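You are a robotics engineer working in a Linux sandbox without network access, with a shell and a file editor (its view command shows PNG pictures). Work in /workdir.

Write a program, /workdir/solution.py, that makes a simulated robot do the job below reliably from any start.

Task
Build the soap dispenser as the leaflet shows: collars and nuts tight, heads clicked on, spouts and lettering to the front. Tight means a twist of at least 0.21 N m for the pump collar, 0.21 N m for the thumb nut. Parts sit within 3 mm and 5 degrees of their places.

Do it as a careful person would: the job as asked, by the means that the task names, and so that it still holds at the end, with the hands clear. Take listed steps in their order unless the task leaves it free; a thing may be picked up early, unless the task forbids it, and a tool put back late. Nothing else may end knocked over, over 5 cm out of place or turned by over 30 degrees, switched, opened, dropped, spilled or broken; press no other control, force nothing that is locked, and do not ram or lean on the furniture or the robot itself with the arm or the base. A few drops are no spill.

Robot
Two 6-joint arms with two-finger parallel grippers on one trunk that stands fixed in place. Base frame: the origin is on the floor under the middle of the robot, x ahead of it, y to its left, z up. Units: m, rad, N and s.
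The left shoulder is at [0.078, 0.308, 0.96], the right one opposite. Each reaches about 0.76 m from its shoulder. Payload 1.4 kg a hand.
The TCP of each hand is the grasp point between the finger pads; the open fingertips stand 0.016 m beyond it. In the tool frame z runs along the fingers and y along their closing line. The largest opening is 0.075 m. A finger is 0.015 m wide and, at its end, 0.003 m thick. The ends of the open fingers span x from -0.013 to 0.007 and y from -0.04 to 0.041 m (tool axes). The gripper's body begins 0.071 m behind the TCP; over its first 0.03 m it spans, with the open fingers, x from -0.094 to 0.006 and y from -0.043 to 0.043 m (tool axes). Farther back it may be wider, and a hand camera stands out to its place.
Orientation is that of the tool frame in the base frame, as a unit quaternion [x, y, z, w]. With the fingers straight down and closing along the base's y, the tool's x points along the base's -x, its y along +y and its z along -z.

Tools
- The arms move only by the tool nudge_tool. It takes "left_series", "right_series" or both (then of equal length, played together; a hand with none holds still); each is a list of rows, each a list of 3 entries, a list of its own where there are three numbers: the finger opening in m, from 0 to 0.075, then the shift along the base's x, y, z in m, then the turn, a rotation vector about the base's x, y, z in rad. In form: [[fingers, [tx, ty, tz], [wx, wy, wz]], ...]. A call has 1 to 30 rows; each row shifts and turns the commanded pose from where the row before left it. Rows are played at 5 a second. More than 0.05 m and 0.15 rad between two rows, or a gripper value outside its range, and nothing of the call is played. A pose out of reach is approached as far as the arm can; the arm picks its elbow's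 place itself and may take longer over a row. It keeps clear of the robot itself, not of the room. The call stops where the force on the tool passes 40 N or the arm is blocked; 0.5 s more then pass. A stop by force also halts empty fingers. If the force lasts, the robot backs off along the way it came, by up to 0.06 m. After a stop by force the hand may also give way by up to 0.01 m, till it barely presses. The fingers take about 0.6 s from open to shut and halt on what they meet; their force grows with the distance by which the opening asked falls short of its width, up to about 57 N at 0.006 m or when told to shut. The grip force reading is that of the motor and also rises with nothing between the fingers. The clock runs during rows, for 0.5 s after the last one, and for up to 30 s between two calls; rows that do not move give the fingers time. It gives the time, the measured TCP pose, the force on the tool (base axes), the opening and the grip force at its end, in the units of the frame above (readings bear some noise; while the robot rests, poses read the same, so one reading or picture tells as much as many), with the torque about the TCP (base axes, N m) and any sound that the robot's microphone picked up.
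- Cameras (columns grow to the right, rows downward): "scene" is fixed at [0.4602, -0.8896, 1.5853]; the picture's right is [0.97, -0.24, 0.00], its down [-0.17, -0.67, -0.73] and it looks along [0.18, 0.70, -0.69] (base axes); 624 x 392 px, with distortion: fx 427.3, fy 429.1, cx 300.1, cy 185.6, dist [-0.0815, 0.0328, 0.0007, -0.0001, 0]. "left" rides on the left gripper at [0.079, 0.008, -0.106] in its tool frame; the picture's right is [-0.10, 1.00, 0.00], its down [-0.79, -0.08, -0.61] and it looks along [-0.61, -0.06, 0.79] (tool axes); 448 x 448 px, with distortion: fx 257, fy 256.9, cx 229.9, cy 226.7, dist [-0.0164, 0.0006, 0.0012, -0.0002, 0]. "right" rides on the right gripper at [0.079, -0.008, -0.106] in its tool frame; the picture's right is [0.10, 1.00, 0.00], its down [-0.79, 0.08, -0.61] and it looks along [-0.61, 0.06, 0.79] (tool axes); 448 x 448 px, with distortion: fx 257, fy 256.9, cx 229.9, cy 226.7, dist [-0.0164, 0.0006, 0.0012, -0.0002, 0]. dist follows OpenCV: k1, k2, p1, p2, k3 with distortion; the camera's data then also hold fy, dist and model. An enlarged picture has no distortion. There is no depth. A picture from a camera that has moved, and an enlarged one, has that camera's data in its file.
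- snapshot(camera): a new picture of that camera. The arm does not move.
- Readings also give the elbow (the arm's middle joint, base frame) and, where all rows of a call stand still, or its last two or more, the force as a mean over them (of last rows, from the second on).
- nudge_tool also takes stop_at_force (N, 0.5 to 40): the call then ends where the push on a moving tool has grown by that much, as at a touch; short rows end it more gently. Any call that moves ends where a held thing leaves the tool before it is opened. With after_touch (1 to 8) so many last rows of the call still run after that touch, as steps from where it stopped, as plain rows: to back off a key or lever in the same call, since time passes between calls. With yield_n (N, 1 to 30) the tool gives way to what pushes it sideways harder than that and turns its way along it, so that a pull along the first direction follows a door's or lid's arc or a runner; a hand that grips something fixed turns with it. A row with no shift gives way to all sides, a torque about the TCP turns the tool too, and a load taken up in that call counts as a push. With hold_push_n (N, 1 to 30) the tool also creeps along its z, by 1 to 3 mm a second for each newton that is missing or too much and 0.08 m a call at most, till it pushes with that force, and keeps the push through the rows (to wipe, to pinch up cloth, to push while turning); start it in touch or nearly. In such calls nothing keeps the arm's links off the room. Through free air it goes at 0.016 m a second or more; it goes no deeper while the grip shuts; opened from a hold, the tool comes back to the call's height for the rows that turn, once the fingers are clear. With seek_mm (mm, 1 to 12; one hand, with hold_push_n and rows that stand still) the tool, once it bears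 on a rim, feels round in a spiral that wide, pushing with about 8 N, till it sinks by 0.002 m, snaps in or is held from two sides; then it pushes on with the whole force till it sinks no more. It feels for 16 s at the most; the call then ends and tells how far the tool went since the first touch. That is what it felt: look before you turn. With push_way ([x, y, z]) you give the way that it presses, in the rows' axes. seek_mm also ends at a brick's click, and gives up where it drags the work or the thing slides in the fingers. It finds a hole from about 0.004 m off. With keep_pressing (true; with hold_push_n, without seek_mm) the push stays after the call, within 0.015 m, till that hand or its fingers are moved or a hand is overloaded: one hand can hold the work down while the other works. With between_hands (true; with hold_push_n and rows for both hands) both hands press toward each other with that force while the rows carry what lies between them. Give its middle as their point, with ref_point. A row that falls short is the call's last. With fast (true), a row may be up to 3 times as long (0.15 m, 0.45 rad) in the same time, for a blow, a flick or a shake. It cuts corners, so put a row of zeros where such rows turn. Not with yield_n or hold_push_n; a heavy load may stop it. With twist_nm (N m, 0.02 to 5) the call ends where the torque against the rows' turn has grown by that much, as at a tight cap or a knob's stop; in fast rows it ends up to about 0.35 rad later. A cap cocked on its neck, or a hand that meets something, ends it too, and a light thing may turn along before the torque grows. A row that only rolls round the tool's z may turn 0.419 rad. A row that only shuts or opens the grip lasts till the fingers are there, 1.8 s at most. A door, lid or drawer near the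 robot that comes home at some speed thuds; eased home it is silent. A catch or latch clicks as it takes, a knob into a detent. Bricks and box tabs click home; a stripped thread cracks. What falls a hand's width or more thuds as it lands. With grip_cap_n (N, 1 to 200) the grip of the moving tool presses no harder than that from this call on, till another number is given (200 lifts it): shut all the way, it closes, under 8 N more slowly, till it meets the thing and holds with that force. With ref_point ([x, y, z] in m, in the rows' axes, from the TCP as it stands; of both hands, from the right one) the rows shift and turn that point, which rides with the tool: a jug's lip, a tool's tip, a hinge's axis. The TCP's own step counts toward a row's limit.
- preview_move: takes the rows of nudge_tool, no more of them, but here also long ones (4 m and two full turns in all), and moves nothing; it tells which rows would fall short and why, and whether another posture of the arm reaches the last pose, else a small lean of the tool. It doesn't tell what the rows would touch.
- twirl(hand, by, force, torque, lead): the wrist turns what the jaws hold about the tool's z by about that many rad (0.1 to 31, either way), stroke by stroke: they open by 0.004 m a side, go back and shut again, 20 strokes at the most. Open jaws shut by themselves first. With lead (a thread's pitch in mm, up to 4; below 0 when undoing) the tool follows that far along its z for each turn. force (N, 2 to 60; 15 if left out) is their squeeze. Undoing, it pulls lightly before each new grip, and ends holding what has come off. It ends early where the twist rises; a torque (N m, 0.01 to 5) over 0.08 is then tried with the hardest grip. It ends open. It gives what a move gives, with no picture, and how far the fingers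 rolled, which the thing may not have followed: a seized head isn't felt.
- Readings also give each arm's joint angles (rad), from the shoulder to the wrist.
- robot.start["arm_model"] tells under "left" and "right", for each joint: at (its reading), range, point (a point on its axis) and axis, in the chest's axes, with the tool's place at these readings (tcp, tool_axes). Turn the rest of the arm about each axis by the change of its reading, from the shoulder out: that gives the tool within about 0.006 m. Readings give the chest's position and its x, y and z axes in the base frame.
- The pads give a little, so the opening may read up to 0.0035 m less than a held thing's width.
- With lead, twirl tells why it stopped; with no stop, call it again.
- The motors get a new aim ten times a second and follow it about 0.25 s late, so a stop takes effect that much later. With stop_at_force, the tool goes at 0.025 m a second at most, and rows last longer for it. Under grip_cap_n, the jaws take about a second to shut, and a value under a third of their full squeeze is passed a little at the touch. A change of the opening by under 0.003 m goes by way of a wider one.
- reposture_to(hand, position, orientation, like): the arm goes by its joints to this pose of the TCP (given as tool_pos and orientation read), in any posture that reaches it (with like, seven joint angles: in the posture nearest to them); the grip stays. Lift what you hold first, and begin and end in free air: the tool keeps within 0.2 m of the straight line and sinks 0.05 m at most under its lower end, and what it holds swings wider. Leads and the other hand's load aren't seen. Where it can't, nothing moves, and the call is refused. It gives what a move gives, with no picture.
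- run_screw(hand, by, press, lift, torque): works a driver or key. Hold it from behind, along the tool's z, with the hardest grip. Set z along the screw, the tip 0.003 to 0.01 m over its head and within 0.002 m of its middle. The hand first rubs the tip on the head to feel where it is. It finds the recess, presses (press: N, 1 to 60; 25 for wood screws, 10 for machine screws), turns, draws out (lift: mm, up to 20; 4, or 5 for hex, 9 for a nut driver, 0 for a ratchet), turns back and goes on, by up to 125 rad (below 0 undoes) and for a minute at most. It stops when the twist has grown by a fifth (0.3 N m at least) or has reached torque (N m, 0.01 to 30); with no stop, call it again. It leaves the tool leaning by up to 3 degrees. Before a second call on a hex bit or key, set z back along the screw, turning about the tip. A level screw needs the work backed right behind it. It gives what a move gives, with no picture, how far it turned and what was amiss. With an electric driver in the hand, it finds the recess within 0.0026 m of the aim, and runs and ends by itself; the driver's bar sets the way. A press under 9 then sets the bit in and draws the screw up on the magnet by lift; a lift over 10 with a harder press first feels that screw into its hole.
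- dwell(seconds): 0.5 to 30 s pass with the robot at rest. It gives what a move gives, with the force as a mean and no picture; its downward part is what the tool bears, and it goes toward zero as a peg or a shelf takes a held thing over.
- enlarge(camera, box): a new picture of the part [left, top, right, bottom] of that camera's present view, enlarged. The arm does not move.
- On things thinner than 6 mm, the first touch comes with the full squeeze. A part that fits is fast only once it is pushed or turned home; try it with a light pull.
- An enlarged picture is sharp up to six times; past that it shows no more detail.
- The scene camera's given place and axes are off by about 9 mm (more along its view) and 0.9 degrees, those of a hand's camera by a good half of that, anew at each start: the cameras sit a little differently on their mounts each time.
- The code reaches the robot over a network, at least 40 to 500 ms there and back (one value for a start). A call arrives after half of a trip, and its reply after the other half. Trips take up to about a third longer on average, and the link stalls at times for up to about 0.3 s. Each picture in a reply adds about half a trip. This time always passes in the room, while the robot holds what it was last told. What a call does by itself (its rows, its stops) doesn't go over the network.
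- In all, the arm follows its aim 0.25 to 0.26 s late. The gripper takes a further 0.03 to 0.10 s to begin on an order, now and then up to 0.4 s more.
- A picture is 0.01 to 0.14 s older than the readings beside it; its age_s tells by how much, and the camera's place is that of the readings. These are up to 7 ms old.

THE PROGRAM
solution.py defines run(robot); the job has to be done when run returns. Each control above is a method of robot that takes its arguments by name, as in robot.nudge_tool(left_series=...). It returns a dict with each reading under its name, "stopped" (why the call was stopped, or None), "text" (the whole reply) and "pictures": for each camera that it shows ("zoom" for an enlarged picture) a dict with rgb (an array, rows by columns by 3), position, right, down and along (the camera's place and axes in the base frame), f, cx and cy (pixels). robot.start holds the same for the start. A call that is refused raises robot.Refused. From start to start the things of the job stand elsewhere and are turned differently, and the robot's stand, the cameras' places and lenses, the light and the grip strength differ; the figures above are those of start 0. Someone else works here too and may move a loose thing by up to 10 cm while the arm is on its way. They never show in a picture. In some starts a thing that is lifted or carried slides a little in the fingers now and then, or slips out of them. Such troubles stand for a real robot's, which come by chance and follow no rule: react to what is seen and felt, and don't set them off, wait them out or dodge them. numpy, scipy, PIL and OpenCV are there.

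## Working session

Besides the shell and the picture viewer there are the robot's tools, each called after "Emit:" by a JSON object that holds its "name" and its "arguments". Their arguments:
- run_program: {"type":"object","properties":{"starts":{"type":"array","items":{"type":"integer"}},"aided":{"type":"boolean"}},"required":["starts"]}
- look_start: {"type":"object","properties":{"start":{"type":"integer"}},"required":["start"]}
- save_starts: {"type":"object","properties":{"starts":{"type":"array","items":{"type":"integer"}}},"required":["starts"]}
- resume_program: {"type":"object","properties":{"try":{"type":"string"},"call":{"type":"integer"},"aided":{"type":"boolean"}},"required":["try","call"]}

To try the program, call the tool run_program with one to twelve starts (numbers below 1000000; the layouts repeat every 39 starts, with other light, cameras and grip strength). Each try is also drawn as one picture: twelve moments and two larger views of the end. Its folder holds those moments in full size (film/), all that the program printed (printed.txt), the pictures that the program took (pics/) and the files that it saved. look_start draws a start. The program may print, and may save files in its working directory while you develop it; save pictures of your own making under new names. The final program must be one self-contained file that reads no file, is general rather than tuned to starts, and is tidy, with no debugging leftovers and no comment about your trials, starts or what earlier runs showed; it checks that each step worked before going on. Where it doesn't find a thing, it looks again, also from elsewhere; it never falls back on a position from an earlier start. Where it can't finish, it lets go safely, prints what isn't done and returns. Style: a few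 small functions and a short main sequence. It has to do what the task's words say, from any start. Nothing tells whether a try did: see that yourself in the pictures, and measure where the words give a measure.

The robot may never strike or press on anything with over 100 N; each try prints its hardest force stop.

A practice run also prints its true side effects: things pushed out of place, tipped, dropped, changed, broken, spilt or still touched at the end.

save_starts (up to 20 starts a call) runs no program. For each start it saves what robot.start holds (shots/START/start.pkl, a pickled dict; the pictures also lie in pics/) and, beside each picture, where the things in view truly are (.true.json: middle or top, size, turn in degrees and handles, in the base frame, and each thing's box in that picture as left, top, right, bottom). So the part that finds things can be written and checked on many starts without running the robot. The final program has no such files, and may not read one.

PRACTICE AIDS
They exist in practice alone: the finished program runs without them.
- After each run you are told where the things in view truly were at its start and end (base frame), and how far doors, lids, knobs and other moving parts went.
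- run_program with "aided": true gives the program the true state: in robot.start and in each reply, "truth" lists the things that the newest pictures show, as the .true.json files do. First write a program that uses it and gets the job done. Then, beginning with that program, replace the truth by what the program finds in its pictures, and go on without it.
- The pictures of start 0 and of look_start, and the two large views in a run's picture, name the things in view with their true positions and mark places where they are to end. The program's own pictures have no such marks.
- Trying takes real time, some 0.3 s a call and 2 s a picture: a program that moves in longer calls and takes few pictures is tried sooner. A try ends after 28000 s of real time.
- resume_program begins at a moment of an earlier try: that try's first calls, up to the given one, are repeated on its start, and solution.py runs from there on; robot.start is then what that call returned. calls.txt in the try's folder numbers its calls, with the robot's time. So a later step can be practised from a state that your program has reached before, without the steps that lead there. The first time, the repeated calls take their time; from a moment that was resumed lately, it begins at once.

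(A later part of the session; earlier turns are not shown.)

```bash
cd /workdir; cat src/h_hand.py src/i_screw.py
```

```text
# ---------------------------------------------------------------- picking up and putting down

CLOSE = np.array([.5 * MM, .5 * MM, 1.5 * MM, 1.2 * DEG, 1.2 * DEG, .8 * DEG])
IN_HAND = np.array([1.5 * MM, .4 * MM, 1.5 * MM, 1 * DEG, 2.5 * DEG, 1 * DEG])
SLIDE = IN_HAND * [1, .1, 1, .1, 1, .1]
NECK_RIM = .012     # a collar that is off centre lands on the bottle's neck so high over its seat
EMPTY = .0012     # the opening of fingers that have shut on nothing


def see(cell, arm, thing, spread):
    for more in 0, doubt(4, 2, 4, 4):
        thing.loosen(spread + more)
        if cell.look(arm, thing)[0]:
            return
    raise Lost(thing)


def reach_around(cell, arm, thing, grip):
    """Brings the open fingers around a thing, looking at it on the way."""
    target = lambda distance: backed_off(thing.pose() @ grip.tool, distance)
    above = min(apply(thing.pose(), thing.shape.points)[:, Z].max() - target(0)[Z, 3], .04)
    roomy = lambda extra: clearance(hand_balls(grip.width + extra), target(.004)[None], obstacles(cell, thing)) > .003
    take_turn(cell, arm)
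    arm.opening = min(grip.width + next(filter(roomy, (.026, .018)), .012), WIDEST)
    go(cell, arm, target(above + .04))
    see(cell, arm, thing, doubt(3, .2, .2, 3))
    arm.slide(target(above + .015), target(.002))
    see(cell, arm, thing, doubt(1, .2, .2, 1))
    for laxity in 1, 2, 3:
        arm.trim(target(0), PINCH, CLOSE * [2, 2, 1, 2, 2, 2] * grip.play * [laxity, laxity, min(laxity, 2), *[laxity] * 3], tries=3)
    if np.linalg.norm(arm.miss(target(0), PINCH, 0)[0][:3]) > .004 * grip.play:
        thing.shape.grips = [other for other in thing.shape.grips if other is not grip]
        raise Trouble(f'the fingers do not get around the {thing.name}')


def pick(cell, arm, thing, grip):
    rise = lift_out(cell, thing)
    reach_around(cell, arm, thing, grip)
    off = apply(inv(arm.pose()) @ thing.pose() @ grip.tool, PINCH) - PINCH
    arm.grip(0)
    if not -.005 < arm.width - grip.width < .003:
        raise Lost(thing)
    thing.put(arm, shift(off * [1, 0, 1]) @ inv(grip.tool), IN_HAND, PINCH)
    thing.spin(grip.spin)
    arm.held = thing
    arm.slide(shift(rise * UP) @ arm.pose())
    check_hold(cell, arm)


def has_slid(cell, view, arm):
    """Whether a view shows the held thing away from where it is believed to sit in the fingers."""
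    thing, lever = arm.held, adjoint(inv(arm.held.local) @ shift(PINCH))
    cell.hang_screens(view, arm, thing)
    expected, cov = cell.belief.expect(arm.camera, thing)
    wide = cov + lever * (4 * SLIDE) ** 2 @ lever.T
    near, far = Fit(view, thing.shape, expected, expected, wide, 2), best_fit(view, thing.shape, expected, wide)
    fit = far if far and far.merit() > 1.2 * near.merit() else near
    off = log6(inv(expected) @ fit.pose)
    return fit.merit() < GOOD_FIT or off @ fit.weight @ np.linalg.solve(np.eye(6) + cov @ fit.weight, off) > 16


def check_hold(cell, arm):
    """Measures how the held thing sits in the fingers, which may have changed."""
    thing = arm.held
    for spread, margin in (.4, .016), (4, .03):
        thing.loosen(spread * SLIDE, PINCH)
        view = arm.photograph(apply(thing.pose(), thing.shape.points), margin)
        if spread < 1 and has_slid(cell, view, arm):
            thing.loosen(4 * SLIDE, PINCH)
        if arm.width > EMPTY and cell.measure(view, arm, thing):
            return
    raise Lost(thing)


def let_go(cell, arm, width, away=.06):
    arm.relax(width + .012)
    arm.held = None
    take_turn(cell, arm)
    arm.slide(backed_off(arm.pose(), away))


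def set_down(cell, arm, pose):
    """Stands or lays the held thing on the table."""
    thing = arm.held
    target = lambda height: shift(height * UP) @ pose @ inv(thing.local)
    go(cell, arm, target(.025))
    try:
        check_hold(cell, arm)
    except Lost:
        if arm.width < EMPTY:
            raise
    arm.slide(target(.004), pace=.15)
    arm.sink(.02, 2)
    thing.put(None, shift(*(thing.pose() - pose)[:2, 3], 0) @ pose, doubt(2, 1, 1, 2))
    let_go(cell, arm, arm.width + .01)
    see(cell, arm, thing, doubt(4, .2, .2, 4))


def post_observer(cell, arm, points):
    """Brings the other camera to where it sees these points across this one's line of sight; gives all viewers."""
    other, middle, bodies = cell.other(arm), points.mean(0), obstacles(cell, arm.held) + arm.bodies()
    sight = unit(middle - arm.camera.pose()[:3, 3])

    def drawback(eye):
        hidden = [shape.hides(apply(inv(pose), points), apply(inv(pose), eye), 0) for shape, pose in bodies]
        return 16 * np.any(hidden, 0).mean() + 12 * (unit(middle - eye) @ sight) ** 2

    pose = vantage(cell, other, middle, .29, -20 * other.side, 20, .04, drawback)
    if pose is None:
        return [arm]
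    go(cell, other, pose)
    return [other, arm]


def around_mouth(thing, seat, reach):
    """Points of a part that is about to go into its seat, within reach of the rim."""
    points = apply(seat.pose() @ shift((seat.entry + .003) * UP), thing.shape.cloud)
    return points[abs(points[:, Z] - seat.pose()[Z, 3] - seat.mouth) < reach]


def watch_seat(cell, viewers, thing, seat, wide=False):
    """Measures a part and the things around its seat, in one picture for each viewer; gives those seen."""
    points = around_mouth(thing, seat, .09)
    near = [other for other in cell.known(thing, *cell.mats) if other.parent not in (None, *cell.mats)
            and other.shape.distance(apply(inv(other.pose()), points)).min() < .03]
    things = list(dict.fromkeys([cell.bracket] * wide + [seat.parent, *near, thing]))
    points = np.concatenate([points, *(apply(each.pose(), each.shape.points) for each in (cell.bracket, thing) * wide)])
    cell.bracket.loosen(doubt(.5, .05, .05, .2))
    spots = [points]
    if thing is cell.bar and not wide:
        spots = [apply(seat.pose(), [(0, y * MM, z) for z in (-.02, .035)]) for y in POSTS]
    return {each for arm in viewers for spot in spots
            for each in itertools.compress(things, cell.look(arm, *things, at=spot, margin=.025))}


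def keep_watch(cell, viewers, seat, wide=False):
    """Watches the seat of the last viewer's part, and makes sure of the part or the bracket if one is not seen."""
    thing = viewers[-1].held
    seen = watch_seat(cell, viewers, thing, seat, wide)
    if thing not in seen:
        check_hold(cell, viewers[-1])
    if not seen - {thing} or wide and cell.bracket not in seen:
        see(cell, viewers[0], cell.bracket, doubt(2, .1, .1, 1))


def over_seat(thing, seat, height, aside=(0, 0)):
    """The tool pose that holds a part so high over its seat."""
    return seat.pose() @ shift(*aside, height) @ inv(thing.local)


def line_up(cell, viewers, seat, rim, hover, aside=(0, 0)):
    """Steers the held part by sight, hovering over the height of a rim, until sinking would bring it past that."""
    arm, thing = viewers[-1], viewers[-1].held
    allowed = CLOSE * ([1, 1, 1.5, .5, .5, .3] if thing is cell.bar else [1, 1, 1.5, 1, 1, 1])
    arm.slide(over_seat(thing, seat, rim + 2 * hover, aside), pace=.2)
    for count in range(6):
        keep_watch(cell, [arm] if count % 3 and thing is not cell.bar else viewers, seat)
        if seat.height(thing) < rim + .4 * hover:
            arm.slide(over_seat(thing, seat, rim + 2 * hover, aside), pace=.2)
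        target, tip = over_seat(thing, seat, rim, aside), apply(thing.local, (seat.mouth - rim) * UP)
        if arm.trim(target, tip, allowed * (1 + count / 5), hover):
            return
        if count > 1 and np.linalg.norm(arm.miss(target, tip, hover)[0][:3]) > .005:
            raise Trouble(f'the {thing.name} cannot be lined up with its seat')


def after_contact(cell, viewers, seat):
    """Measures how high the held part is over its seat, allowing that a touch has shifted it or the bracket."""
    thing = viewers[-1].held
    cell.bracket.loosen(doubt(1.2, .05, .05, .4))
    thing.loosen(SLIDE * [.5, 1, .5, 1, .5, 1], PINCH)
    keep_watch(cell, viewers, seat)
    return seat.height(thing)


def slip_in(cell, viewers, seat):
    arm, depth = viewers[-1], min(.005, .55 * (seat.entry - seat.rest))
    return (arm.sink(seat.height(arm.held) - seat.entry + depth, 4)
            or after_contact(cell, viewers, seat) < seat.entry - depth / 2)


def snap_on(cell, viewers, seat):
    arm = viewers[-1]
    arm.snapped = False
    arm.sink(seat.height(arm.held), 3)
    for force in np.arange(5, 17, 1.5):
        if not arm.snapped:
            arm.press(force)
    return arm.snapped or after_contact(cell, viewers, seat) < .0015


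def enter(cell, arm, seat, ease_in):
    """Lines the held part up and eases it into its seat, trying around that place if it meets the rim."""
    thing = arm.held
    go(cell, arm, over_seat(thing, seat, seat.clear + .018))
    check_hold(cell, arm)
    viewers = post_observer(cell, arm, around_mouth(thing, seat, .018)[::2])
    keep_watch(cell, viewers, seat, wide=True)
    if seat.clear > seat.entry:
        arm.trim(over_seat(thing, seat, seat.clear + .008), thing.local[:3, 3], 3 * CLOSE)
    for aside in np.r_[np.zeros((2, 3)), circle(1.3 * MM, 0, count=4)][:, :2]:
        line_up(cell, viewers, seat, seat.entry, .004, aside)
        if ease_in(cell, viewers, seat):
            return viewers
    raise Trouble(f'the {thing.name} does not go into its seat')


def push_home(cell, viewers, seat):
    """Sinks the held part as far into its seat as it slides, and lets go of it there."""
    arm, thing = viewers[-1], viewers[-1].held
    for force in 2, 4, 6, 8:
        if force > 2 and thing in cell.collars and seat.height(thing) > NECK_RIM - .001:
            line_up(cell, viewers, seat, NECK_RIM, .0022)
        if seat.height(thing) > seat.rest + .004 and not seat.lead:
            arm.slide(over_seat(thing, seat, seat.rest), pace=.12)
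        arm.sink(seat.height(thing) - seat.rest + .005, force)
        if after_contact(cell, viewers, seat) < seat.rest + .002:
            break
    else:
        raise Trouble(f'the {thing.name} sticks {seat.height(thing) / MM:.0f} mm above its seat')
    thing.put(seat.parent, seat.local @ shift(seat.height(thing) * bool(seat.rest) * UP), doubt(.5, .8, .6, 1))
    let_go(cell, arm, arm.width + .002)
    if thing not in watch_seat(cell, [arm], thing, seat):
        see(cell, arm, thing, doubt(.5, 1.5, 3, 1))


def bring(cell, thing, goals, rise):
    """Gets a thing in a grip that suits one of the goal poses, by way of stopovers; gives the arm and that goal."""
    for _ in range(5):
        arm, grip, end, final = plan_move(cell, thing, goals, rise)
        if not arm.held:
            pick(cell, arm, thing, grip)
        if final:
            return arm, end
        set_down(cell, arm, end)
    raise Trouble(f'cannot bring the {thing.name} to its place')


# ---------------------------------------------------------------- threads and catches

LIGHT_GRIP = 10     # N; it slips before a thread can suffer
TIGHT = .4          # N m beyond the joints' friction


def stroke_poses(cell, arm, thing, pitch):
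    """The tool poses, clockwise about a round part's axis, through which a hand can turn it."""
    grip = thing.shape.grips[0]
    point = apply(thing.pose() @ grip.tool, PINCH)
    yaws = np.arctan2(*(point - arm.base)[1::-1]) + np.arange(100, -101, -10) * DEG
    tools = np.array([hand_at(point, yaw, pitch) @ shift(-PINCH) for yaw in yaws])
    free = (arm.slack(tools) > .1) & (clearance(hand_balls(grip.width + .014), tools, obstacles(cell, thing)) > -.003)
    return tools[11 - np.cumprod(free[10::-1]).sum():10 + np.cumprod(free[10:]).sum()]


def stroke(arm, tools, drop, press, pace):
    """Turns what the fingers hold through these poses, pressing on it as it drops."""
    tools = np.array([shift(-depth * UP) for depth in np.linspace(0, drop, len(tools))]) @ tools
    arm.follow(solve_joints(arm.base, tools[1:]), pace, lead=arm.pushing(-press * UP), fast=pace > 1)


def take_hold(arm, thing, force):
    arm.grip(0, force)
    if not -.004 < arm.width - thing.shape.grips[0].width < .002:
        raise Trouble(f'the fingers have missed the {thing.name}')


def gauge(cell, arm, thing, seat, height, spread=.7):
    """Measures how high a part sits on its thread, given about how high it should."""
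    for more in 1, 4:
        thing.put(seat.parent, seat.local @ shift(height * UP), doubt(.15 * more, spread * more, .3 * more ** 2))
        cell.bracket.loosen(doubt(1, .05, .05, .3) * more)
        if {thing} < watch_seat(cell, [arm], thing, seat):
            return seat.height(thing)
    raise Lost(thing)


def swing_back(cell, arm, thing, pitch, share, height):
    """Lets go of a part, turns the hand back to a share of its stroke and gauges the part; gives the stroke from there."""
    seat = cell.seats[thing]
    arm.relax(thing.shape.grips[0].width + .014)
    thing.local = seat.local @ shift(height * UP)
    tools, before = stroke_poses(cell, arm, thing, pitch), centre(thing)
    if len(tools) < 4:
        raise Trouble(f'the hand has no room to turn the {thing.name}')
    now, goal = np.argmin([np.linalg.norm(gap(arm.pose(), tool)[3:]) for tool in tools]), int(share * len(tools))
    arm.sweep(tools[np.linspace(now, goal, abs(goal - now) + 1, dtype=int)], pace=2.2, fast=True)
    gauge(cell, arm, thing, seat, height)
    tools = shift(centre(thing) - before) @ tools[goal:]
    arm.trim(tools[0], PINCH, CLOSE * [5, 5, 1.6, 3, 3, 5], tries=3)
    return tools


def tighten(arm, thing, friction):
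    """Turns a part on in small steps with the hardest grip; tells whether that took the twist of a tight one."""
    take_hold(arm, thing, 200)
    step = shift(centre(thing)) @ turn(Z, -3 * DEG) @ shift(-centre(thing))
    for count in range(18):
        arm.send([solve_joints(arm.base, step @ arm.command)] * 2)
        if arm.twist > friction + TIGHT or (count > 4 and arm.twist < friction + .08):
            break
    return arm.twist > friction + TIGHT


def screw_down(cell, thing, seat):
    """Runs a part down its thread stroke by stroke and tightens it."""
    arm, pitch = max(itertools.product(cell.arms, np.array([15, 22, 30, 38]) * DEG),
                     key=lambda way: len(stroke_poses(cell, way[0], thing, way[1])) - 15 * way[1])
    tools, width = stroke_poses(cell, arm, thing, pitch), thing.shape.grips[0].width
    if len(tools) < 4:
        raise Trouble(f'no hand can turn the {thing.name}')
    reach_around(cell, arm, thing, Grip(inv(thing.pose()) @ tools[0], width))
    drop, heights, twists, tight = seat.lead * (len(tools) - 1) / 36, [], [.1], False
    for _ in range(int(seat.height(thing) / drop * 1.5) + 12):
        heights.append(max(seat.height(thing), 0))
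        tools, left = tools[:max(int(heights[-1] / seat.lead * 36) + 4, 6)], max(heights[-1] - drop, 0)
        take_hold(arm, thing, LIGHT_GRIP)
        stroke(arm, tools, heights[-1] - left, 1.5, 1.5)
        twists.append(arm.twist)
        if left < .5 * MM or (len(heights) > 4 and heights[-5] - heights[-1] < drop):
            swing_back(cell, arm, thing, pitch, .4, left)
            if tight := tighten(arm, thing, np.clip(np.median(twists), .08, .25)):
                break
        tools = swing_back(cell, arm, thing, pitch, 0, left)
    arm.relax(width + .014)
    height = gauge(cell, arm, thing, seat, seat.height(thing))
    arm.slide(backed_off(arm.pose(), .06))
    if not tight or height > .0018:
        raise Trouble(f'the {thing.name} is not tight, {height / MM:.0f} mm above its seat')
```

```bash
cd /workdir; cat src/j_clear.py src/z_main.py; ls dev; cat dev/build.py dev/m7.py
```

```text
# ---------------------------------------------------------------- bringing the bracket within reach of both hands

TRAIL = .26     # a bracket dragged by one post trails like a cart with wheels this far behind it


def best_spot(cell):
    """Where the bracket is best built on (x, y, yaw): between the mats, near the table's edge, facing the robot."""
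    x, y, _ = cell.mats[1].pose()[:3, 3]
    return np.array([max(x - .205, .39), np.clip(-.02, y + .275, y + .31), 0])


def misplacement(spots, best):
    """Below 1 where the bracket stands well enough."""
    off = spots - best
    off[..., 2] = wrap(off[..., 2])
    return abs(off / [.055, .045, 18 * DEG]).max(-1)


def spot_of(thing):
    return np.r_[thing.pose()[:2, 3], heading(thing.pose())]


def dragged(spots, post, way, length):
    """Where the bracket ends if a post is drawn along a line, at the angle way to the line from the other post."""
    outward = spots[..., 2] + np.sign(post) * np.pi / 2
    left = 2 * np.arctan(np.tan(way / 2) * np.exp(-length / TRAIL))
    place = (spots[..., 0] + 1j * spots[..., 1] + abs(post) * np.exp(1j * outward)
             + np.exp(1j * (outward + way)) * (length - abs(post) * np.exp(-1j * left)))
    return np.stack([place.real, place.imag, spots[..., 2] + way - left], -1)


def floor_plan(cell):
    """A function that tells how much room the bracket has at spots."""
    grid = np.moveaxis(np.mgrid[.1:.9:.004, -.5:.5:.004, :1], 0, -1)[:, :, 0] + UP * (TABLE + .004)
    room = np.min([thing.shape.distance(apply(inv(thing.pose()), grid))
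                   for thing in cell.known(cell.bracket) if not thing.parent], 0)
    local = apply(inv(cell.mats[1].pose()), grid)
    room = np.min([room, cell.fence.distance(local + .1 * UP), local[..., X] + .31], 0)
    rim = np.add.outer([-.043, .031], 1j * np.linspace(-.137, .137, 8)).ravel()

    def room_at(spots):
        points = spots[..., :1] + 1j * spots[..., 1:2] + rim * np.exp(1j * spots[..., 2:])
        cells = (np.stack([points.real, points.imag], -1) - grid[0, 0, :2]) / .004 + .5
        rows, columns = np.moveaxis(np.clip(cells.astype(int), 0, np.array(room.shape) - 1), -1, 0)
        return room[rows, columns].min(-1)
    return room_at


def plan_drags(cell, first_drags):
    """Of the first drags (post, way, length) that a hand can make, the one that starts the shortest series."""
    room_at, best, spots, firsts, costs = floor_plan(cell), best_spot(cell), spot_of(cell.bracket)[None], None, np.zeros(1)
    drags = np.array(np.meshgrid(np.array(POSTS) * MM, np.arange(-120, 121, 15) * DEG, np.arange(.02, .17, .02), indexing='ij'))
    margin = min(room_at(spots)[0] - .004, .008)
    for _ in range(9):
        ends = dragged(spots[:, None, None, None], *drags)
        post = ends[..., :2] + drags[0, ..., None] * np.stack([-np.sin(ends[..., 2]), np.cos(ends[..., 2])], -1)
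        reach = np.min([np.linalg.norm(post - arm.base[:2], axis=-1) for arm in cell.arms], 0)
        room = np.minimum.accumulate(room_at(ends), -1)
        free = (room > margin) & (np.maximum.accumulate(reach, -1) < .68)
        parents, *which = np.nonzero(free if firsts is not None else free & first_drags(drags, ends[0], free[0]))
        if not len(parents):
            break
        spots, made = ends[(parents, *which)], drags[(slice(None), *which)].T
        firsts = made if firsts is None else firsts[parents]
        costs = costs[parents] + np.maximum(.025 - room[(parents, *which)], 0) * 15 + abs(made[:, 1]) ** 4 / 100
        off = misplacement(spots, best)
        if off.min() < .6:
            return firsts[np.where(off < .6, costs + off, np.inf).argmin()]
        order = np.argsort(costs + abs(wrap(spots[:, 2])) / .6 + np.linalg.norm(spots[:, :2] - best[:2], axis=1) / .12)
        kept = order[np.sort(np.unique((spots[order] // [.015, .015, .1]) @ [1, 1e3, 1e6], return_index=True)[1])[:250]]
        spots, firsts, costs = spots[kept], firsts[kept], costs[kept]
    raise Trouble('there is no room to turn the bracket round')


def post_shift(bracket, post, way, length):
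    return length * (bracket.pose() @ turn(Z, np.sign(post) * np.pi / 2 + way))[:3, X]


def drag_costs(cell, drags):
    """The cost of each drag (rows) with each arm and grip (columns)."""
    bracket = cell.bracket
    tools, start = np.array([grip.tool for grip in bracket.shape.grips]), bracket.pose()
    poses = np.array([start] + [shift(post_shift(bracket, *drag)) @ start for drag in drags])
    costs = grip_costs(cell, bracket, bracket.shape.grips, poses, 0)
    costs = costs[0] + costs[1:]
    for row, drag, (x, y, yaw) in zip(costs, drags, dragged(spot_of(bracket), *drags.T)):
        end = inv(shift(x, y, TABLE) @ turn(Z, yaw)) @ shift(post_shift(bracket, *drag)) @ start
        fits = (tools[:, Y, 3] * drag[0] > 0) & (clearance(hand_balls(.024), end @ tools, [(bracket.shape, np.eye(4))]) > 0)
        row[~np.tile(fits, 2)] = np.inf
    return costs


def drag(cell, post, way, length):
    bracket = cell.bracket
    side, index = divmod(drag_costs(cell, np.array([[post, way, length]])).argmin(), len(bracket.shape.grips))
    arm, grip = cell.arms[side], bracket.shape.grips[index]
    reach_around(cell, arm, bracket, grip)
    arm.grip(0, 20)
    start, step, pull = arm.pose(), post_shift(bracket, post, way, length), 3 + 3 * abs(np.cos(way))
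    drawn = lambda: unit(step) @ (arm.pose() - start)[:3, 3]
    try:
        for _ in range(4):
            arm.slide(shift(step) @ start, pace=.25, lead=arm.pushing(pull * unit(step)))
            if length - drawn() < .008:
                break
            pull = min(pull + (length - drawn()) / .008, 11)
    finally:
        x, y, yaw = dragged(spot_of(bracket), post, way, drawn())
        bracket.put(None, shift(x, y, TABLE) @ turn(Z, yaw), doubt(5, .5, .2, 7), apply(arm.pose(), PINCH))
    let_go(cell, arm, grip.width + .012, .1)
    view_from(cell, arm, centre(bracket), .33, 0, 20)
    see(cell, arm, bracket, doubt(2, .2, .1, 1))


def park(cell, thing, region=lambda places: True):
    """Puts a thing out of the way, upright if it can stand; a refill goes beside the left mat."""
    aside = lambda places: (apply(inv(cell.mats[1].pose()), places)[:, Y] > .55) | (thing not in cell.refills)
    places = free_places(cell, thing, lambda places: region(places) & aside(places))
    if not len(places):
        raise Trouble(f'there is no room to put the {thing.name} aside')
    set_down(cell, *bring(cell, thing, places[places[:, Z, Z] > places[:, Z, Z].max() - .1], LIFT))


def clear_way(cell, thing, goals, rise):
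    """Puts aside the loose things that keep the hands from a part or from its goal poses."""
    ends = np.array([centre(thing), goals[0, :3, 3]])
    away = lambda places: np.linalg.norm(places[..., None, :2] - ends[:, :2], axis=-1).min(-1)

    def cost(ignored):
        grips, start = first_grips(cell, thing, ignored)
        return (start + np.minimum(grip_costs(cell, thing, grips, goals, rise, ignored).min(0), 12)).min()

    for _ in range(3):
        near = [other for other in cell.known(thing, cell.bracket, *cell.mats) if not other.parent and away(centre(other)) < .2]
        if not near or (now := cost([])) < 6 or now <= cost(near) + 5:
            return
        blame = lambda other: (cost([each for each in near if each is not other]), -away(centre(other)))
        park(cell, max(near, key=blame), lambda places: away(places) > .17)


def make_room(cell):
    """Clears the refills from around the bracket and drags it to where both hands can work on it."""
    bracket, placed = cell.bracket, lambda: misplacement(spot_of(cell.bracket), best_spot(cell)) < 1
    for refill in sorted(cell.refills, key=lambda refill: -centre(refill)[Y]):
        near = bracket.shape.distance(apply(inv(bracket.pose()), centre(refill))) < .13
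        x, y, _ = apply(inv(cell.mats[1].pose()), centre(refill))
        if not refill.parent and x < .06 and y < .49 and (near or not placed()):
            clear_way(cell, refill, refill.pose()[None], LIFT)
            park(cell, refill)

    def first_drags(drags, ends, free):
        free = free.copy()
        free[free] = drag_costs(cell, drags[:, free].T).min(1) < 25
        return free

    for _ in range(14):
        if placed():
            return
        drag(cell, *plan_drags(cell, first_drags))
    raise Trouble('the bracket does not come round')


# ---------------------------------------------------------------- the job

def install(cell, thing):
    seat = cell.seats[thing]
    if not seat.holds(thing):
        goals, rise = seat.pose() @ thing.shape.turns, seat.clear + .018
        if thing.parent not in cell.arms:
            clear_way(cell, thing, goals, rise)
        arm, goal = bring(cell, thing, goals, rise)
        thing.local = thing.local @ inv(goal) @ seat.pose()
        push_home(cell, enter(cell, arm, seat, snap_on if thing in cell.heads else slip_in), seat)
    if not seat.holds(thing):
        raise Trouble(f'the {thing.name} is not in its seat')
    if seat.lead:
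        screw_down(cell, thing, seat)


def withdraw(cell, arm):
    """Takes a hand out of whatever it was doing; it keeps only a part that it carries."""
    arm.settle()
    if not arm.held:
        arm.grip(max(arm.opening, arm.width + .012))
    for _ in range(6):
        step = shift(.03 * UP) @ arm.pose() if arm.held else backed_off(arm.pose(), .03)
        if clearance(laden_balls(arm), arm.pose()[None], bodies_of(cell.known(arm.held))) > .02 or arm.slack(step) < 0:
            break
        arm.slide(step)
    arm.settle()


def check_bracket(cell):
    """Measures the bracket from afar, as it may have been pushed; tells whether it is seen."""
    cell.bracket.loosen(doubt(8, .2, .1, 5))
    return any(view_from(cell, arm, centre(cell.bracket), .36, 0, 20) and cell.look(arm, cell.bracket, margin=.04, least=.24)[0]
               for arm in sorted(cell.arms, key=lambda arm: arm.held is not None))


def lose(cell, thing):
    cell.missing[thing] = np.minimum(centre(thing), [np.inf, np.inf, TABLE + .07])
    thing.forget()
    if thing is cell.bracket and any(refill.parent is thing for refill in cell.refills):
        thing.shape.core = thing.shape.core[abs(thing.shape.core[:, Y]) > .097]


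def find_again(cell, thing):
    place = cell.missing[thing]
    arms = sorted(cell.arms, key=lambda arm: (arm.held is not None, np.linalg.norm(place - arm.base)))
    if not any(search_near(cell, arm, thing, place, .12) for arm in arms):
        comb(cell, [thing], table_lookouts(cell, place), on_table(cell))
    del cell.missing[thing]


def recover(cell, suspects, wanted, keep):
    """Frees the hands after a step went wrong, and finds again what has slipped from them or may have moved."""
    for arm in cell.arms:
        withdraw(cell, arm)
        if arm.held and arm.width < EMPTY:
            lose(cell, arm.held)
            arm.held = None
    for thing in suspects:
        if thing and thing.placed() and thing is not cell.bracket and thing.parent not in cell.arms:
            lose(cell, thing)
    if cell.bracket.placed() and not check_bracket(cell):
        lose(cell, cell.bracket)
    for thing in sorted(cell.missing, key=lambda thing: thing is not cell.bracket):
        find_again(cell, thing)
    for arm in cell.arms:
        if arm.held and not (keep and arm.held in wanted):
            park(cell, arm.held)
    if wanted and cell.bar.parent is not cell.bracket and misplacement(spot_of(cell.bracket), best_spot(cell)) > 1.3:
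        make_room(cell)


def persist(cell, step, *things):
    """Does a step, and after trouble recovers and goes on with it from where things then are."""
    trouble, stands = None, all(thing.shape.rests[0][Z, Z] > .9 for thing in things)
    for count in range(8):
        try:
            if trouble:
                suspects = [getattr(trouble, 'thing', None), *(thing for thing in things if not thing.parent)]
                recover(cell, suspects, things, keep=count % (2 if stands else 5) > 0)
            return step(cell, *things)
        except cell.troubles as problem:
            trouble = problem
    raise trouble


def clear_hands(cell):
    for arm in cell.arms:
        with contextlib.suppress(*cell.troubles):
            withdraw(cell, arm)
            if arm.held and arm.width > EMPTY:
                park(cell, arm.held)
        with contextlib.suppress(*cell.troubles):
            go(cell, arm, home(arm))


def run(robot):
    cell = Cell(robot)
    parts = list(cell.seats)
    try:
        persist(cell, survey)
        persist(cell, make_room)
        while parts:
            persist(cell, install, parts[0])
            del parts[0]
    except cell.troubles as trouble:
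        print(f'Stopped, as {trouble}. Not done:', ', '.join(part.name for part in parts))
    clear_hands(cell)
base0.py
build.py
bun.py
cal.py
cal2.py
d
dump.py
e1.py
e2.py
e3.py
e4.py
e5.py
e6.py
e7.py
ed.py
far.py
far2.py
fing.py
fr1.py
fr2.py
ftlag.py
hit.py
jt.py
kin.py
kin0.py
l.sh
ld.py
leaf.png
leaf.py
lg.sh
lib.py
m0.png
m1.py
m12.png
m18.png
m2.py
m3.py
m4.py
m5.py
m6.png
m6.py
m7.py
m8.py
m9.py
met1.py
met10.py
met11.py
met2.py
met3.py
met4.py
met5.py
met6.py
met7.py
met8.py
met9.py
mock.py
mock0
mock0.out
mock10
mock10.out
mock12
mock15
mock15.out
mock19
mock19.out
mock2
mock2.out
mock4
mont.py
mv.py
o.txt
off.py
off2.py
sag.pkl
sagfit.py
sagfit2.py
shapes.py
shelf2.py
show.py
slid_t.py
src_012
still.py
t.py
t2.py
t3.py
t4.py
t43.py
t5.py
t6.py
t7.py
top.py
tr.py
tr2.py
trunk.py
v.png
v1.png
v2.png
vis.py
w.png
way_t.py
wrap.py
x1.py
x2.py
import sys,glob,zlib,base64
# build.py main.py [checkpoint]  -> dev solution ;  build.py final
src=''.join(open(f).read() for f in sorted(glob.glob('/workdir/src/[a-z]_*.py')))
if sys.argv[1]!='final':
    st=base64.b85encode(zlib.compress(open(sys.argv[2],'rb').read())).decode() if len(sys.argv)>2 else ''
    src+=open('/workdir/dev/wrap.py').read()+open('/workdir/dev/tr2.py').read()+open(sys.argv[1]).read()+'\nSTATE = %r\n'%st
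compile(src,'solution.py','exec'); open('/workdir/solution.py','w').write(src); print(src.count('\n'),'lines')
for n in ('recover','withdraw','park','make_room','check_bracket','lose','find_again'): traced(n)
_slid=has_slid
def has_slid(cell,view,arm):
    r=_slid(cell,view,arm)
    if r: say('SLID',arm.held.name)
    return r
_settle=Arm.settle
def settle(s):
    n=DEV['n']; a=s.pose(); _settle(s); say('settle',s.name,DEV.get('tool'),fmt6(gap(a,s.pose())))
Arm.settle=settle
_recover=recover
def recover(*a,**k):
    try: return _recover(*a,**k)
    except Trouble as e: say('FAILED recover :',e); print('c%d recover: %s'%(DEV['n'],e)); raise
_drag=drag
def drag(cell,*a):
    want=dragged(spot_of(cell.bracket),*a); say('DRAG',np.array(a)*[1e3,1/DEG,1e3]); _drag(cell,*a); say('DRAGGED',spot_of(cell.bracket)*[1e3,1e3,1/DEG],'wanted',want*[1e3,1e3,1/DEG])
_persist=persist
def persist(cell,step,*things):
    tag=things[0].name if things else step.__name__.replace('g','make_room') if step.__name__=='g' else step.__name__
    if tag in DEV['done']: return
    def logged(*a):
        try: return step(*a)
        except Trouble as e: say('FAILED',tag,':',e); print('c%d %s: %s'%(DEV['n'],tag,str(e)[:90])); raise
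        except Exception as e: say('FAILED',tag,traceback.format_exc()); print('c%d %s: EXC %r'%(DEV['n'],tag,e)); raise Trouble(repr(e))
    _persist(cell,logged,*things); DEV['done'].append(tag); checkpoint(cell,tag,done=list(DEV['done']))
def dev_main(cell,state):
    global Cell
    DEV['done']=list(state['extra'].get('done',['survey'])) if state else []
    if state: cell.mats[0].shape=left_mat_shape()
    Cell=lambda robot:cell; real_run(None)
```

```bash
cd /workdir; cat dev/wrap.py dev/tr2.py dev/ld.py dev/l.sh dev/jt.py dev/show.py; ls runs | tail -30; nproc; free -g
```

```text
# ================================================================ development wrapper
import pickle, time, os, traceback, zlib, base64, io
np.set_printoptions(precision=1, suppress=True, linewidth=220)
DEV = dict(t=0., n=0, pic=0, fits=[], truth={}, log=[], t0=time.time())
def say(*a):
    DEV['log'].append('%6.1f c%d ' % (DEV['t'], DEV['n']) + ' '.join(str(x) for x in a))
    with open('log.txt', 'a') as f: f.write(DEV['log'][-1] + '\n')
class Spy:
    def __init__(s, robot): s.r, s.start, s.Refused = robot, robot.start, robot.Refused
    def __getattr__(s, name):
        def call(**k):
            r = getattr(s.r, name)(**k); DEV['n'] += 1; DEV['t'] = r.get('time', DEV['t']); DEV['last'] = r; DEV['tool'] = name
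            if r.get('pictures'): DEV['pic'] = DEV['n']; DEV['picture'] = r['pictures'].get('zoom'); DEV['now'] = r.get('truth', [])
            if r.get('stopped'): say('STOPPED', r['stopped'])
            for line in r['text'].split('\n'):
                if line.split(':')[0].split('_')[0] not in ('time', 'left', 'right', 'chest position', 'chest axes') and name != 'enlarge' and line.strip() and 'joints allow' not in line and 'stops so far' not in line: say('   >', line[:260])
            return r
        return call
def fmt(T): return '(%.1f %.1f %.1f | %.1f %.1f %.1f)' % (*T[:3, 3] * 1e3, *log6(T)[3:] / DEG)
def fmt6(d): return '(%.2f %.2f %.2f | %.2f %.2f %.2f)' % (*d[:3] * 1e3, *d[3:] / DEG)
def overlay(view, shape, T, good=True):
    if not hasattr(view, 'dbg'): view.dbg = np.clip(255 * (view.smooth[..., ::-1] / 255) ** .75, 0, 255).astype(np.uint8); view.no = DEV['pic']
    o = Outline(view, shape, T, 3)
    if len(o.points):
        for u, w in zip(o.project(T)[0], o.match(T, 1.2)[1]):
            x, y = np.round(u).astype(int); view.dbg[y, x] = ((0, 255, 0) if w > .15 else (255, 0, 255)) if good else (0, 0, 255)
    cv2.imwrite('v%04d.jpg' % view.no, view.dbg[::-1, ::-1], [cv2.IMWRITE_JPEG_QUALITY, 88, cv2.IMWRITE_JPEG_SAMPLING_FACTOR, cv2.IMWRITE_JPEG_SAMPLING_FACTOR_444] if hasattr(cv2, 'IMWRITE_JPEG_SAMPLING_FACTOR') else [])
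_best_fit = best_fit
def best_fit(view, shape, expected, cov, count=3):
    DEV['fit'] = f = _best_fit(view, shape, expected, cov, count); DEV['exp'] = expected, cov; return f
def tell(f): return 'none' if f is None else 'sc %.2f tint %.2f n %d sur %.1f' % (f.score, f.tint, f.count, f.surprise)
def truth_miss(thing):
    c = centre(thing); key = thing.name.split()[-1 if thing.name[-1].isalpha() else 0]
    ts = [t for t in DEV.get('now', []) if key in t['name']]
    if not ts: return ''
    t = min(ts, key=lambda t: np.linalg.norm(c - t['centre'])); return 'truth %s tilt %s' % ((c - t['centre']) * 1e3, t['tilt'])
_measure = Cell.measure
def measure(s, view, arm, thing, *a):
    DEV['fit'] = None; t = time.process_time(); good = _measure(s, view, arm, thing, *a); f = DEV['fit']; e, cov = DEV['exp']
    overlay(view, thing.shape, f.pose if f and f.score else e, good)
    DEV['fits'].append(dict(pic=view.no, name=thing.name, exp=e, cov=cov, pose=f and f.pose, good=good, screens=[(DEV['names'].get(id(a)), b, c) for a, b, c in view.screens[:-4] + [view.screens[-2], view.screens[-1]]], widths=[s.other(arm).width, arm.width]))
    say(' fit', arm.name[0], thing.name, 'OK' if good else 'BAD', tell(f), 'moved', fmt6(log6(inv(e) @ s.belief.expect(arm.camera, thing)[0])), truth_miss(thing), '%.1fs' % (time.process_time() - t))
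    return good
Cell.measure = measure
_discover = Cell.discover
def discover(s, view, arm, thing, *a, **k):
    t = time.process_time(); f = _discover(s, view, arm, thing, *a, **k)
    if f: s.hang_screens(view, arm, thing); overlay(view, thing.shape, f.pose)
    say(' discover', arm.name[0], thing.name, tell(f), fmt(arm.camera.pose() @ f.pose) if f else '', truth_miss(thing) if f else '', '%.1fs' % (time.process_time() - t)); return f
Cell.discover = discover
_fingers = Cell.measure_fingers
def measure_fingers(s, arm):
    good = _fingers(s, arm); say(' fingers', arm.name, good, tell(DEV['fit']), fmt6(gap(arm.mount, arm.camera.local))); return good
Cell.measure_fingers = measure_fingers
_send = Arm.send
def send(s, *a, **k):
    r = _send(s, *a, **k); DEV.setdefault('moves', []).append(dict(n=DEV['n'], arm=s.name, q=s.q, lag=solve_joints(s.base, s.command) - s.q, sag=s.sag, way=s.way, width=s.width, squeeze=s.squeeze, force=r[s.name + '_force'], torque=r[s.name + '_ft_torque'], held=s.held and s.held.name)); return r
Arm.send = send
def checkpoint(cell, tag, **extra):
    state = dict(cov=cell.belief.cov, members=[], extra=extra, call=DEV['n'], tag=tag)
    ms = cell.belief.members
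    for m in ms:
        state['members'].append({k: (('member', ms.index(v)) if isinstance(v, (Thing, Arm)) else v) for k, v in vars(m).items() if k not in ('robot', 'belief', 'shape', 'lens', 'slot') and type(v).__name__ not in ('Seat', 'Grip')})
    state['lens'] = [{k: (None if k == 'rgb' else v) for k, v in a.lens.items()} for a in cell.arms]
    pickle.dump(state, open('cp_%04d.pkl' % DEV['n'], 'wb')); say('CHECKPOINT', tag)
def restore(robot, blob):
    state = pickle.loads(zlib.decompress(base64.b85decode(blob))); robot.start = dict(robot.start, pictures={n: dict(l, rgb=np.ones((448, 448, 3))) for n, l in zip(('left', 'right'), state['lens'])})
    cell = Cell(robot); cell.belief.cov = state['cov']; ms = cell.belief.members; DEV['n'] = state['call']
    for m, d in zip(ms, state['members']):
        for k, v in d.items(): setattr(m, k, ms[v[1]] if isinstance(v, tuple) and v[0] == 'member' else v)
    return cell, state
def traced(name, show=lambda *a, **k: ''):
    f = globals()[name]
    def g(*a, **k):
        say(name, *[x.name for x in a if hasattr(x, 'name')], show(*a, **k))
        try: return f(*a, **k)
        except Trouble as e:
            if not hasattr(e, 'told'): e.told = 1; say('TROUBLE in', name, e)
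            raise
    globals()[name] = g
real_run = run
def run(robot):
    robot = Spy(robot); cell = None
    try:
        cell, state = restore(robot, STATE) if STATE else (Cell(robot), None)
        DEV['names'] = {id(m.shape): m.name for m in cell.belief.members if getattr(m, 'shape', None)}
        dev_main(cell, state)
    except Exception:
        say(traceback.format_exc()); print(traceback.format_exc()[-300:])
    finally:
        pickle.dump(DEV['fits'], open('fits.pkl', 'wb'))
        pickle.dump(DEV.get('moves'), open('moves.pkl', 'wb'))
        if cell: checkpoint(cell, 'end')
        print('t %.0f calls %d real %.0f' % (DEV['t'], DEV['n'], time.time() - DEV['t0']))
for n in('calibrate','take_stock','comb','pick','set_down','enter','push_home','post_observer','let_go','start_thread','screw_down','click_on','drag','clear_gap'):
    if n in globals(): traced(n)
def truth_of(thing):
    key=thing.name.split()[-1 if thing.name[-1].isalpha() else 0]; c=centre(thing)
    ts=[t for t in DEV.get('now',[]) if key in t['name']]
    if not ts: return ''
    t=min(ts,key=lambda t:np.linalg.norm(c-t['centre'])); return 'true %s yaw %d tilt %d'%(np.array(t['centre'])*1e3,t['yaw'],t['tilt'])
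def ft(arm): return 'F %s T %s'%(DEV['last'].get(arm.name+'_force'),DEV['last'].get(arm.name+'_ft_torque'))
_plan=plan_move
def plan_move(cell,thing,goals,rise,*x,**k):
    t=time.process_time(); a,g,e,f=r=_plan(cell,thing,goals,rise,*x,**k); T=thing.pose()@g.tool; E=e@g.tool
    d=lambda T:'yaw %.0f pitch %.0f slack %.2f'%(heading(T@turn(Z,np.pi/2))/DEG-90,pitch_of(T)/DEG,a.slack(T))
    say('plan',thing.name,a.name,'w%.0f'%(g.width*1e3),'z%.0f'%(apply(g.tool,PINCH)[2]*1e3),d(T),'->',d(E),'final' if f else fmt(e),'%.1fs'%(time.process_time()-t)); return r
_trim=Arm.trim
def trim(s,target,tip,allowed,above=0,**k):
    n=DEV['n']; m0=s.miss(target,tip,above)[0]; ok=_trim(s,target,tip,allowed,above,**k); say('  trim',DEV['n']-n,fmt6(m0),'' if ok else '-> '+fmt6(s.miss(target,tip,above)[0])); return ok
Arm.trim=trim
_sink=Arm.sink
def sink(s,d,f,*x,**k):
    n=DEV['n']; a=s.pose()@shift(PINCH); ok=_sink(s,d,f,*x,**k); say('  sink %.1f'%(d*1e3),f,ok,DEV['n']-n,'moved',fmt6(gap(a,s.pose()@shift(PINCH))),ft(s)); return ok
Arm.sink=sink
_grip=Arm.grip
def grip(s,*a,**k):
    _grip(s,*a,**k); say('  grip %.1f -> %.1f %.0fN'%(s.opening*1e3,s.width*1e3,s.squeeze))
Arm.grip=grip
_watch=watch_seat
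def watch_seat(cell,arm,thing,seat,*x,**k):
    ok=_watch(cell,arm,thing,seat,*x,**k); c=cell.belief.expect(seat.parent,thing)[1]; say('  SEAT',thing.name,thing in ok and len(ok)>1,fmt(inv(seat.pose())@thing.pose()),'sd',np.sqrt(np.diag(c))[:3]*1e3,truth_of(thing)); return ok
_stroke=stroke
def stroke(arm,tools,drop,*a):
    _stroke(arm,tools,drop,*a); say('  stroke',arm.name,len(tools),'miss',fmt6(gap(arm.pose()@shift(PINCH),shift(-drop*UP)@tools[-1]@shift(PINCH))),ft(arm))
_tighten=tighten
def tighten(arm,thing,f):
    n=DEV['n']; a=arm.pose()@shift(PINCH); ok=_tighten(arm,thing,f); say('  TIGHTEN',ok,f,DEV['n']-n,fmt6(gap(a,arm.pose()@shift(PINCH))),ft(arm))
    if ok and DEV.get('strip'): DEV['strip'](arm,thing)
    return ok
import os; os.environ['SRC']='a-z'
exec(open('/workdir/dev/lib.py').read())
class Rb:
    Refused=KeyError
    start=pickle.load(open('/workdir/shots/0/start.pkl','rb'))
def load(run,call):
    state=pickle.load(open(f'/workdir/runs/{run}/cp_{call:04d}.pkl','rb')); cell=Cell(Rb); cell.belief.cov=state['cov']; ms=cell.belief.members
    for m,d in zip(ms,state['members']):
        for k,v in d.items(): setattr(m,k,ms[v[1]] if isinstance(v,tuple) and v[0]=='member' else v)
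    return cell
def moves(run): return {m['n']:m for m in pickle.load(open(f'/workdir/runs/{run}/moves.pkl','rb'))}
#!/bin/bash
# l.sh run from to [more excluded] : short log
/workdir/dev/lg.sh $1 $2 $3 "${4:-fit }|settle|withdraw|trim 0" 140 | sed -E "s/ sd \[[^]]*\]//; s/ T \[.*//; s/ true .*//"
exec(open('/workdir/dev/ld.py').read())
np.set_printoptions(precision=1,suppress=True,linewidth=200)
M=moves(sys.argv[1]); a,b=int(sys.argv[2]),int(sys.argv[3]); first=True
for n in range(a,b+1):
    if n in M:
        m=M[n]; p=max(k for k in M if k<n and M[k]['arm']==m['arm'])
        if first: print('q',np.round(m['q'],2).tolist(),'sag',m['sag']*1e3); first=False
        print(n,m['arm'][0],'ask',(m['lag']+m['q']-M[p]['q']-m['sag'])*1e3,'moved',(m['q']-M[p]['q'])*1e3,m['force'],m['torque'])
# show.py cols run call call ... [run call ...] : raw pictures (upright), v<call> for overlays
exec(open('/workdir/dev/lib.py').read())
ims=[]
for a in sys.argv[2:]:
    if '_' in a: run=a; continue
    im=cv2.imread(f'/workdir/runs/{run}/v{int(a[1:]):04d}.jpg') if a[0]=='v' else np.clip(255*(pic(run,int(a))['rgb'][::-1,::-1,::-1]/255)**.75,0,255).astype(np.uint8)
    im=im.copy(); cv2.putText(im,run[4:]+' '+a,(3,12),0,.4,(0,255,255),1); ims.append(im)
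sheet(ims,int(sys.argv[1]))
024_start43
025_start39
025_start40
025_start42
025_start43
025_start44
025_start47
025_start51
025_start52
025_start54
025_start55
025_start56
025_start58
026_start44
027_start44
028_start39
028_start40
028_start41
028_start44
028_start45
028_start48
028_start50
028_start52
028_start53
028_start56
028_start57
028_start58
029_start40
029_start57
030_start40
2
               total        used        free      shared  buff/cache   available
Mem:               3           0           3           0           0           3
Swap:              0           0           0
```

```bash
cd /workdir; for s in 40 57 44; do echo "=== $s"; grep -v -E " fit |discover|trim 0" runs/028_start$s/log.txt | grep -E "FAILED|plan |CHECKPOINT|TROUBLE|DRAGGED" | cut -c1-170 | head -70; done
```

```text
=== 40
 163.4 c71 CHECKPOINT survey
 163.4 c71 TROUBLE in park no grip brings the orange refill to its place
 163.4 c71 FAILED make_room : no grip brings the orange refill to its place
 188.2 c82 plan orange refill left w48 z88 yaw -130 pitch -18 slack 0.26 -> yaw -20 pitch -18 slack 0.28 (458.8 451.3 771.1 | -116.4 20.5 116.4) 6.7s
 243.1 c106 plan orange refill left w48 z88 yaw -20 pitch 53 slack 0.13 -> yaw -60 pitch -36 slack 0.39 final 1.7s
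 311.0 c139 DRAGGED [ 446.2 -118.9  133.6] wanted [ 450.1 -110.5  134.6]
 341.9 c151 DRAGGED [411.8 -90.9 112.3] wanted [402.3 -85.4 112.1]
 375.3 c164 DRAGGED [ 424.4 -172.6   79.5] wanted [ 425.8 -176.    77.7]
 405.1 c176 DRAGGED [426.7 -89.   47.8] wanted [421.2 -78.4  46.3]
 437.1 c190 DRAGGED [ 364.  -103.    22.1] wanted [356.2 -94.6  22.8]
 463.7 c203 DRAGGED [398.  -88.2   4.8] wanted [401.7 -81.6   4.7]
 463.7 c203 CHECKPOINT make_room
 463.7 c203 plan orange plate left w44 z24 yaw -1 pitch 38 slack 0.60 -> yaw 5 pitch 38 slack 0.55 final 0.0s
 519.1 c240 TROUBLE in enter the orange plate cannot be lined up with its seat
 519.1 c240 FAILED orange plate : the orange plate cannot be lined up with its seat
 531.7 c248 plan orange plate left w43 z25 yaw 0 pitch 17 slack 0.02 -> yaw 5 pitch 34 slack 0.40 final 0.0s
 531.7 c248 TROUBLE in enter the left hand has no free way
 531.7 c248 FAILED orange plate : the left hand has no free way
 540.4 c255 plan orange plate left w43 z25 yaw 0 pitch 17 slack 0.02 -> yaw 5 pitch 34 slack 0.40 final 0.1s
 540.4 c255 TROUBLE in enter the left hand has no free way
 540.4 c255 FAILED orange plate : the left hand has no free way
 552.3 c262 plan orange plate left w43 z25 yaw 0 pitch 17 slack 0.01 -> yaw 5 pitch 34 slack 0.40 final 0.0s
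 596.9 c291 TROUBLE in enter the orange plate cannot be lined up with its seat
 596.9 c291 FAILED orange plate : the orange plate cannot be lined up with its seat
 609.7 c300 plan orange plate left w43 z25 yaw 0 pitch 16 slack 0.01 -> yaw 5 pitch 35 slack 0.44 final 0.0s
 609.7 c300 TROUBLE in enter the left hand has no free way
 609.7 c300 FAILED orange plate : the left hand has no free way
 619.9 c307 TROUBLE in park no grip brings the orange plate to its place
 619.9 c307 FAILED recover : no grip brings the orange plate to its place
 627.6 c314 plan orange plate left w43 z25 yaw -0 pitch 16 slack 0.00 -> yaw 5 pitch 35 slack 0.43 final 0.1s
 627.6 c314 TROUBLE in enter the left hand has no free way
 627.6 c314 FAILED orange plate : the left hand has no free way
 638.3 c321 plan orange plate left w43 z25 yaw -0 pitch 16 slack 0.00 -> yaw 5 pitch 35 slack 0.43 final 0.1s
 638.3 c321 TROUBLE in enter the left hand has no free way
 638.3 c321 FAILED orange plate : the left hand has no free way
 645.9 c323 TROUBLE in park no grip brings the orange plate to its place
 654.1 c328 CHECKPOINT end
=== 57
 203.9 c84 CHECKPOINT survey
 203.9 c84 plan orange refill left w48 z88 yaw -102 pitch 24 slack 0.91 -> yaw -0 pitch 24 slack 0.67 final 3.5s
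 247.7 c107 CHECKPOINT make_room
 247.7 c107 plan orange plate left w44 z24 yaw -1 pitch 46 slack 0.24 -> yaw -3 pitch 46 slack 0.44 final 0.1s
 467.4 c276 TROUBLE in enter the orange plate does not go into its seat
 467.4 c276 FAILED orange plate : the orange plate does not go into its seat
 484.4 c285 plan orange plate left w43 z25 yaw -0 pitch 15 slack 0.01 -> yaw -5 pitch 51 slack 0.66 final 0.1s
 484.4 c285 TROUBLE in enter the left hand has no free way
 484.4 c285 FAILED orange plate : the left hand has no free way
 498.1 c292 plan orange plate left w43 z25 yaw -0 pitch 15 slack 0.01 -> yaw -5 pitch 51 slack 0.66 final 0.0s
 498.1 c292 TROUBLE in enter the left hand has no free way
 498.1 c292 FAILED orange plate : the left hand has no free way
 508.9 c299 plan orange plate left w43 z25 yaw -0 pitch 16 slack 0.01 -> yaw -6 pitch 51 slack 0.65 final 0.0s
 508.9 c299 TROUBLE in enter the left hand has no free way
 508.9 c299 FAILED orange plate : the left hand has no free way
 521.0 c306 plan orange plate left w43 z25 yaw -0 pitch 16 slack 0.01 -> yaw -6 pitch 51 slack 0.65 final 0.1s
 521.0 c306 TROUBLE in enter the left hand has no free way
 521.0 c306 FAILED orange plate : the left hand has no free way
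 532.9 c313 plan orange plate left w43 z25 yaw -0 pitch 16 slack 0.01 -> yaw -39 pitch -39 slack 0.38 final 0.5s
 537.8 c314 TROUBLE in set_down the left arm was stopped in row 11 (left hand): the arm was blocked (forearm on something outside); the commanded pose is now the measured
 537.8 c314 FAILED recover : the left arm was stopped in row 11 (left hand): the arm was blocked (forearm on something outside); the commanded pose is now the measured on
 547.2 c322 plan orange plate left w43 z25 yaw -0 pitch 15 slack 0.01 -> yaw -5 pitch 51 slack 0.66 final 0.1s
 547.2 c322 TROUBLE in enter the left hand has no free way
 547.2 c322 FAILED orange plate : the left hand has no free way
 558.4 c329 plan orange plate left w43 z25 yaw -0 pitch 15 slack 0.01 -> yaw -5 pitch 51 slack 0.66 final 0.1s
 558.4 c329 TROUBLE in enter the left hand has no free way
 558.4 c329 FAILED orange plate : the left hand has no free way
 566.0 c331 plan orange plate left w43 z25 yaw -0 pitch 15 slack 0.01 -> yaw -39 pitch -39 slack 0.38 final 0.7s
 570.4 c332 TROUBLE in set_down the left arm was stopped in row 11 (left hand): the arm was blocked (forearm on something outside); the commanded pose is now the measured
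 579.8 c337 CHECKPOINT end
=== 44
 199.7 c86 CHECKPOINT survey
 199.7 c86 plan orange refill left w48 z88 yaw -30 pitch 12 slack 0.91 -> yaw 20 pitch 12 slack 0.25 final 3.2s
 272.8 c122 DRAGGED [419.6 -16.4 -44.6] wanted [426.7  -4.2 -43. ]
 303.0 c134 DRAGGED [446.4 -36.3 -27.3] wanted [458.7 -33.8 -27.1]
 333.7 c146 DRAGGED [389.5 -14.6  -2.6] wanted [383.6 -24.4  -1.1]
 333.7 c146 CHECKPOINT make_room
 333.7 c146 plan orange plate left w44 z24 yaw -0 pitch 22 slack 0.65 -> yaw -3 pitch 22 slack 0.88 final 0.1s
 394.7 c189 CHECKPOINT orange plate
 394.7 c189 plan purple plate left w44 z24 yaw -0 pitch 15 slack 0.93 -> yaw -2 pitch 15 slack 0.90 final 0.1s
 464.3 c241 CHECKPOINT purple plate
 464.3 c241 plan green plate left w4 z24 yaw -91 pitch 8 slack 0.45 -> yaw -92 pitch 8 slack 0.85 final 0.1s
 530.4 c290 CHECKPOINT green plate
 530.4 c290 plan orange refill left w48 z88 yaw 22 pitch 23 slack 0.29 -> yaw -2 pitch 23 slack 0.68 final 0.2s
 594.8 c332 CHECKPOINT orange refill
 594.8 c332 plan purple refill left w42 z88 yaw -35 pitch 24 slack 0.66 -> yaw -92 pitch 24 slack 0.82 final 0.2s
 670.6 c379 CHECKPOINT purple refill
 670.6 c379 plan green refill left w42 z88 yaw -29 pitch 36 slack 0.59 -> yaw -92 pitch 36 slack 0.96 final 0.3s
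 741.1 c423 CHECKPOINT green refill
 741.1 c423 plan insert 1 right w13 z126 yaw -0 pitch 37 slack 1.09 -> yaw 43 pitch 38 slack 1.14 final 0.6s
 827.2 c485 CHECKPOINT insert 1
 827.2 c485 plan insert 2 right w13 z126 yaw -0 pitch 37 slack 1.09 -> yaw 43 pitch 37 slack 0.98 final 0.6s
 895.3 c531 CHECKPOINT insert 2
 895.3 c531 plan insert 3 right w13 z126 yaw -15 pitch 37 slack 1.12 -> yaw 28 pitch 37 slack 0.84 final 0.5s
 970.2 c583 CHECKPOINT insert 3
 970.2 c583 plan collar 1 right w31 z11 yaw -0 pitch 38 slack 0.78 -> yaw 43 pitch 37 slack 1.17 final 0.8s
1178.2 c701 CHECKPOINT collar 1
1178.2 c701 plan collar 2 right w31 z11 yaw -1 pitch 38 slack 0.70 -> yaw 43 pitch 38 slack 1.00 final 1.0s
1376.5 c814 CHECKPOINT collar 2
1376.5 c814 plan collar 3 right w31 z11 yaw 0 pitch 38 slack 0.70 -> yaw 27 pitch 37 slack 0.86 final 0.9s
1554.2 c912 CHECKPOINT collar 3
1554.2 c912 plan lock bar left w46 z6 yaw 90 pitch 15 slack 0.49 -> yaw -93 pitch 15 slack 0.54 final 0.1s
1654.0 c976 CHECKPOINT lock bar
1654.0 c976 FAILED nut 1 : no grip brings the nut 1 to its place
1678.3 c987 FAILED nut 1 : no grip brings the nut 1 to its place
1701.3 c999 FAILED nut 1 : no grip brings the nut 1 to its place
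1724.5 c1011 FAILED nut 1 : no grip brings the nut 1 to its place
1746.8 c1023 FAILED nut 1 : no grip brings the nut 1 to its place
1769.9 c1035 FAILED nut 1 : no grip brings the nut 1 to its place
1792.4 c1047 FAILED nut 1 : no grip brings the nut 1 to its place
1815.4 c1059 FAILED nut 1 : no grip brings the nut 1 to its place
1829.6 c1067 CHECKPOINT end
```

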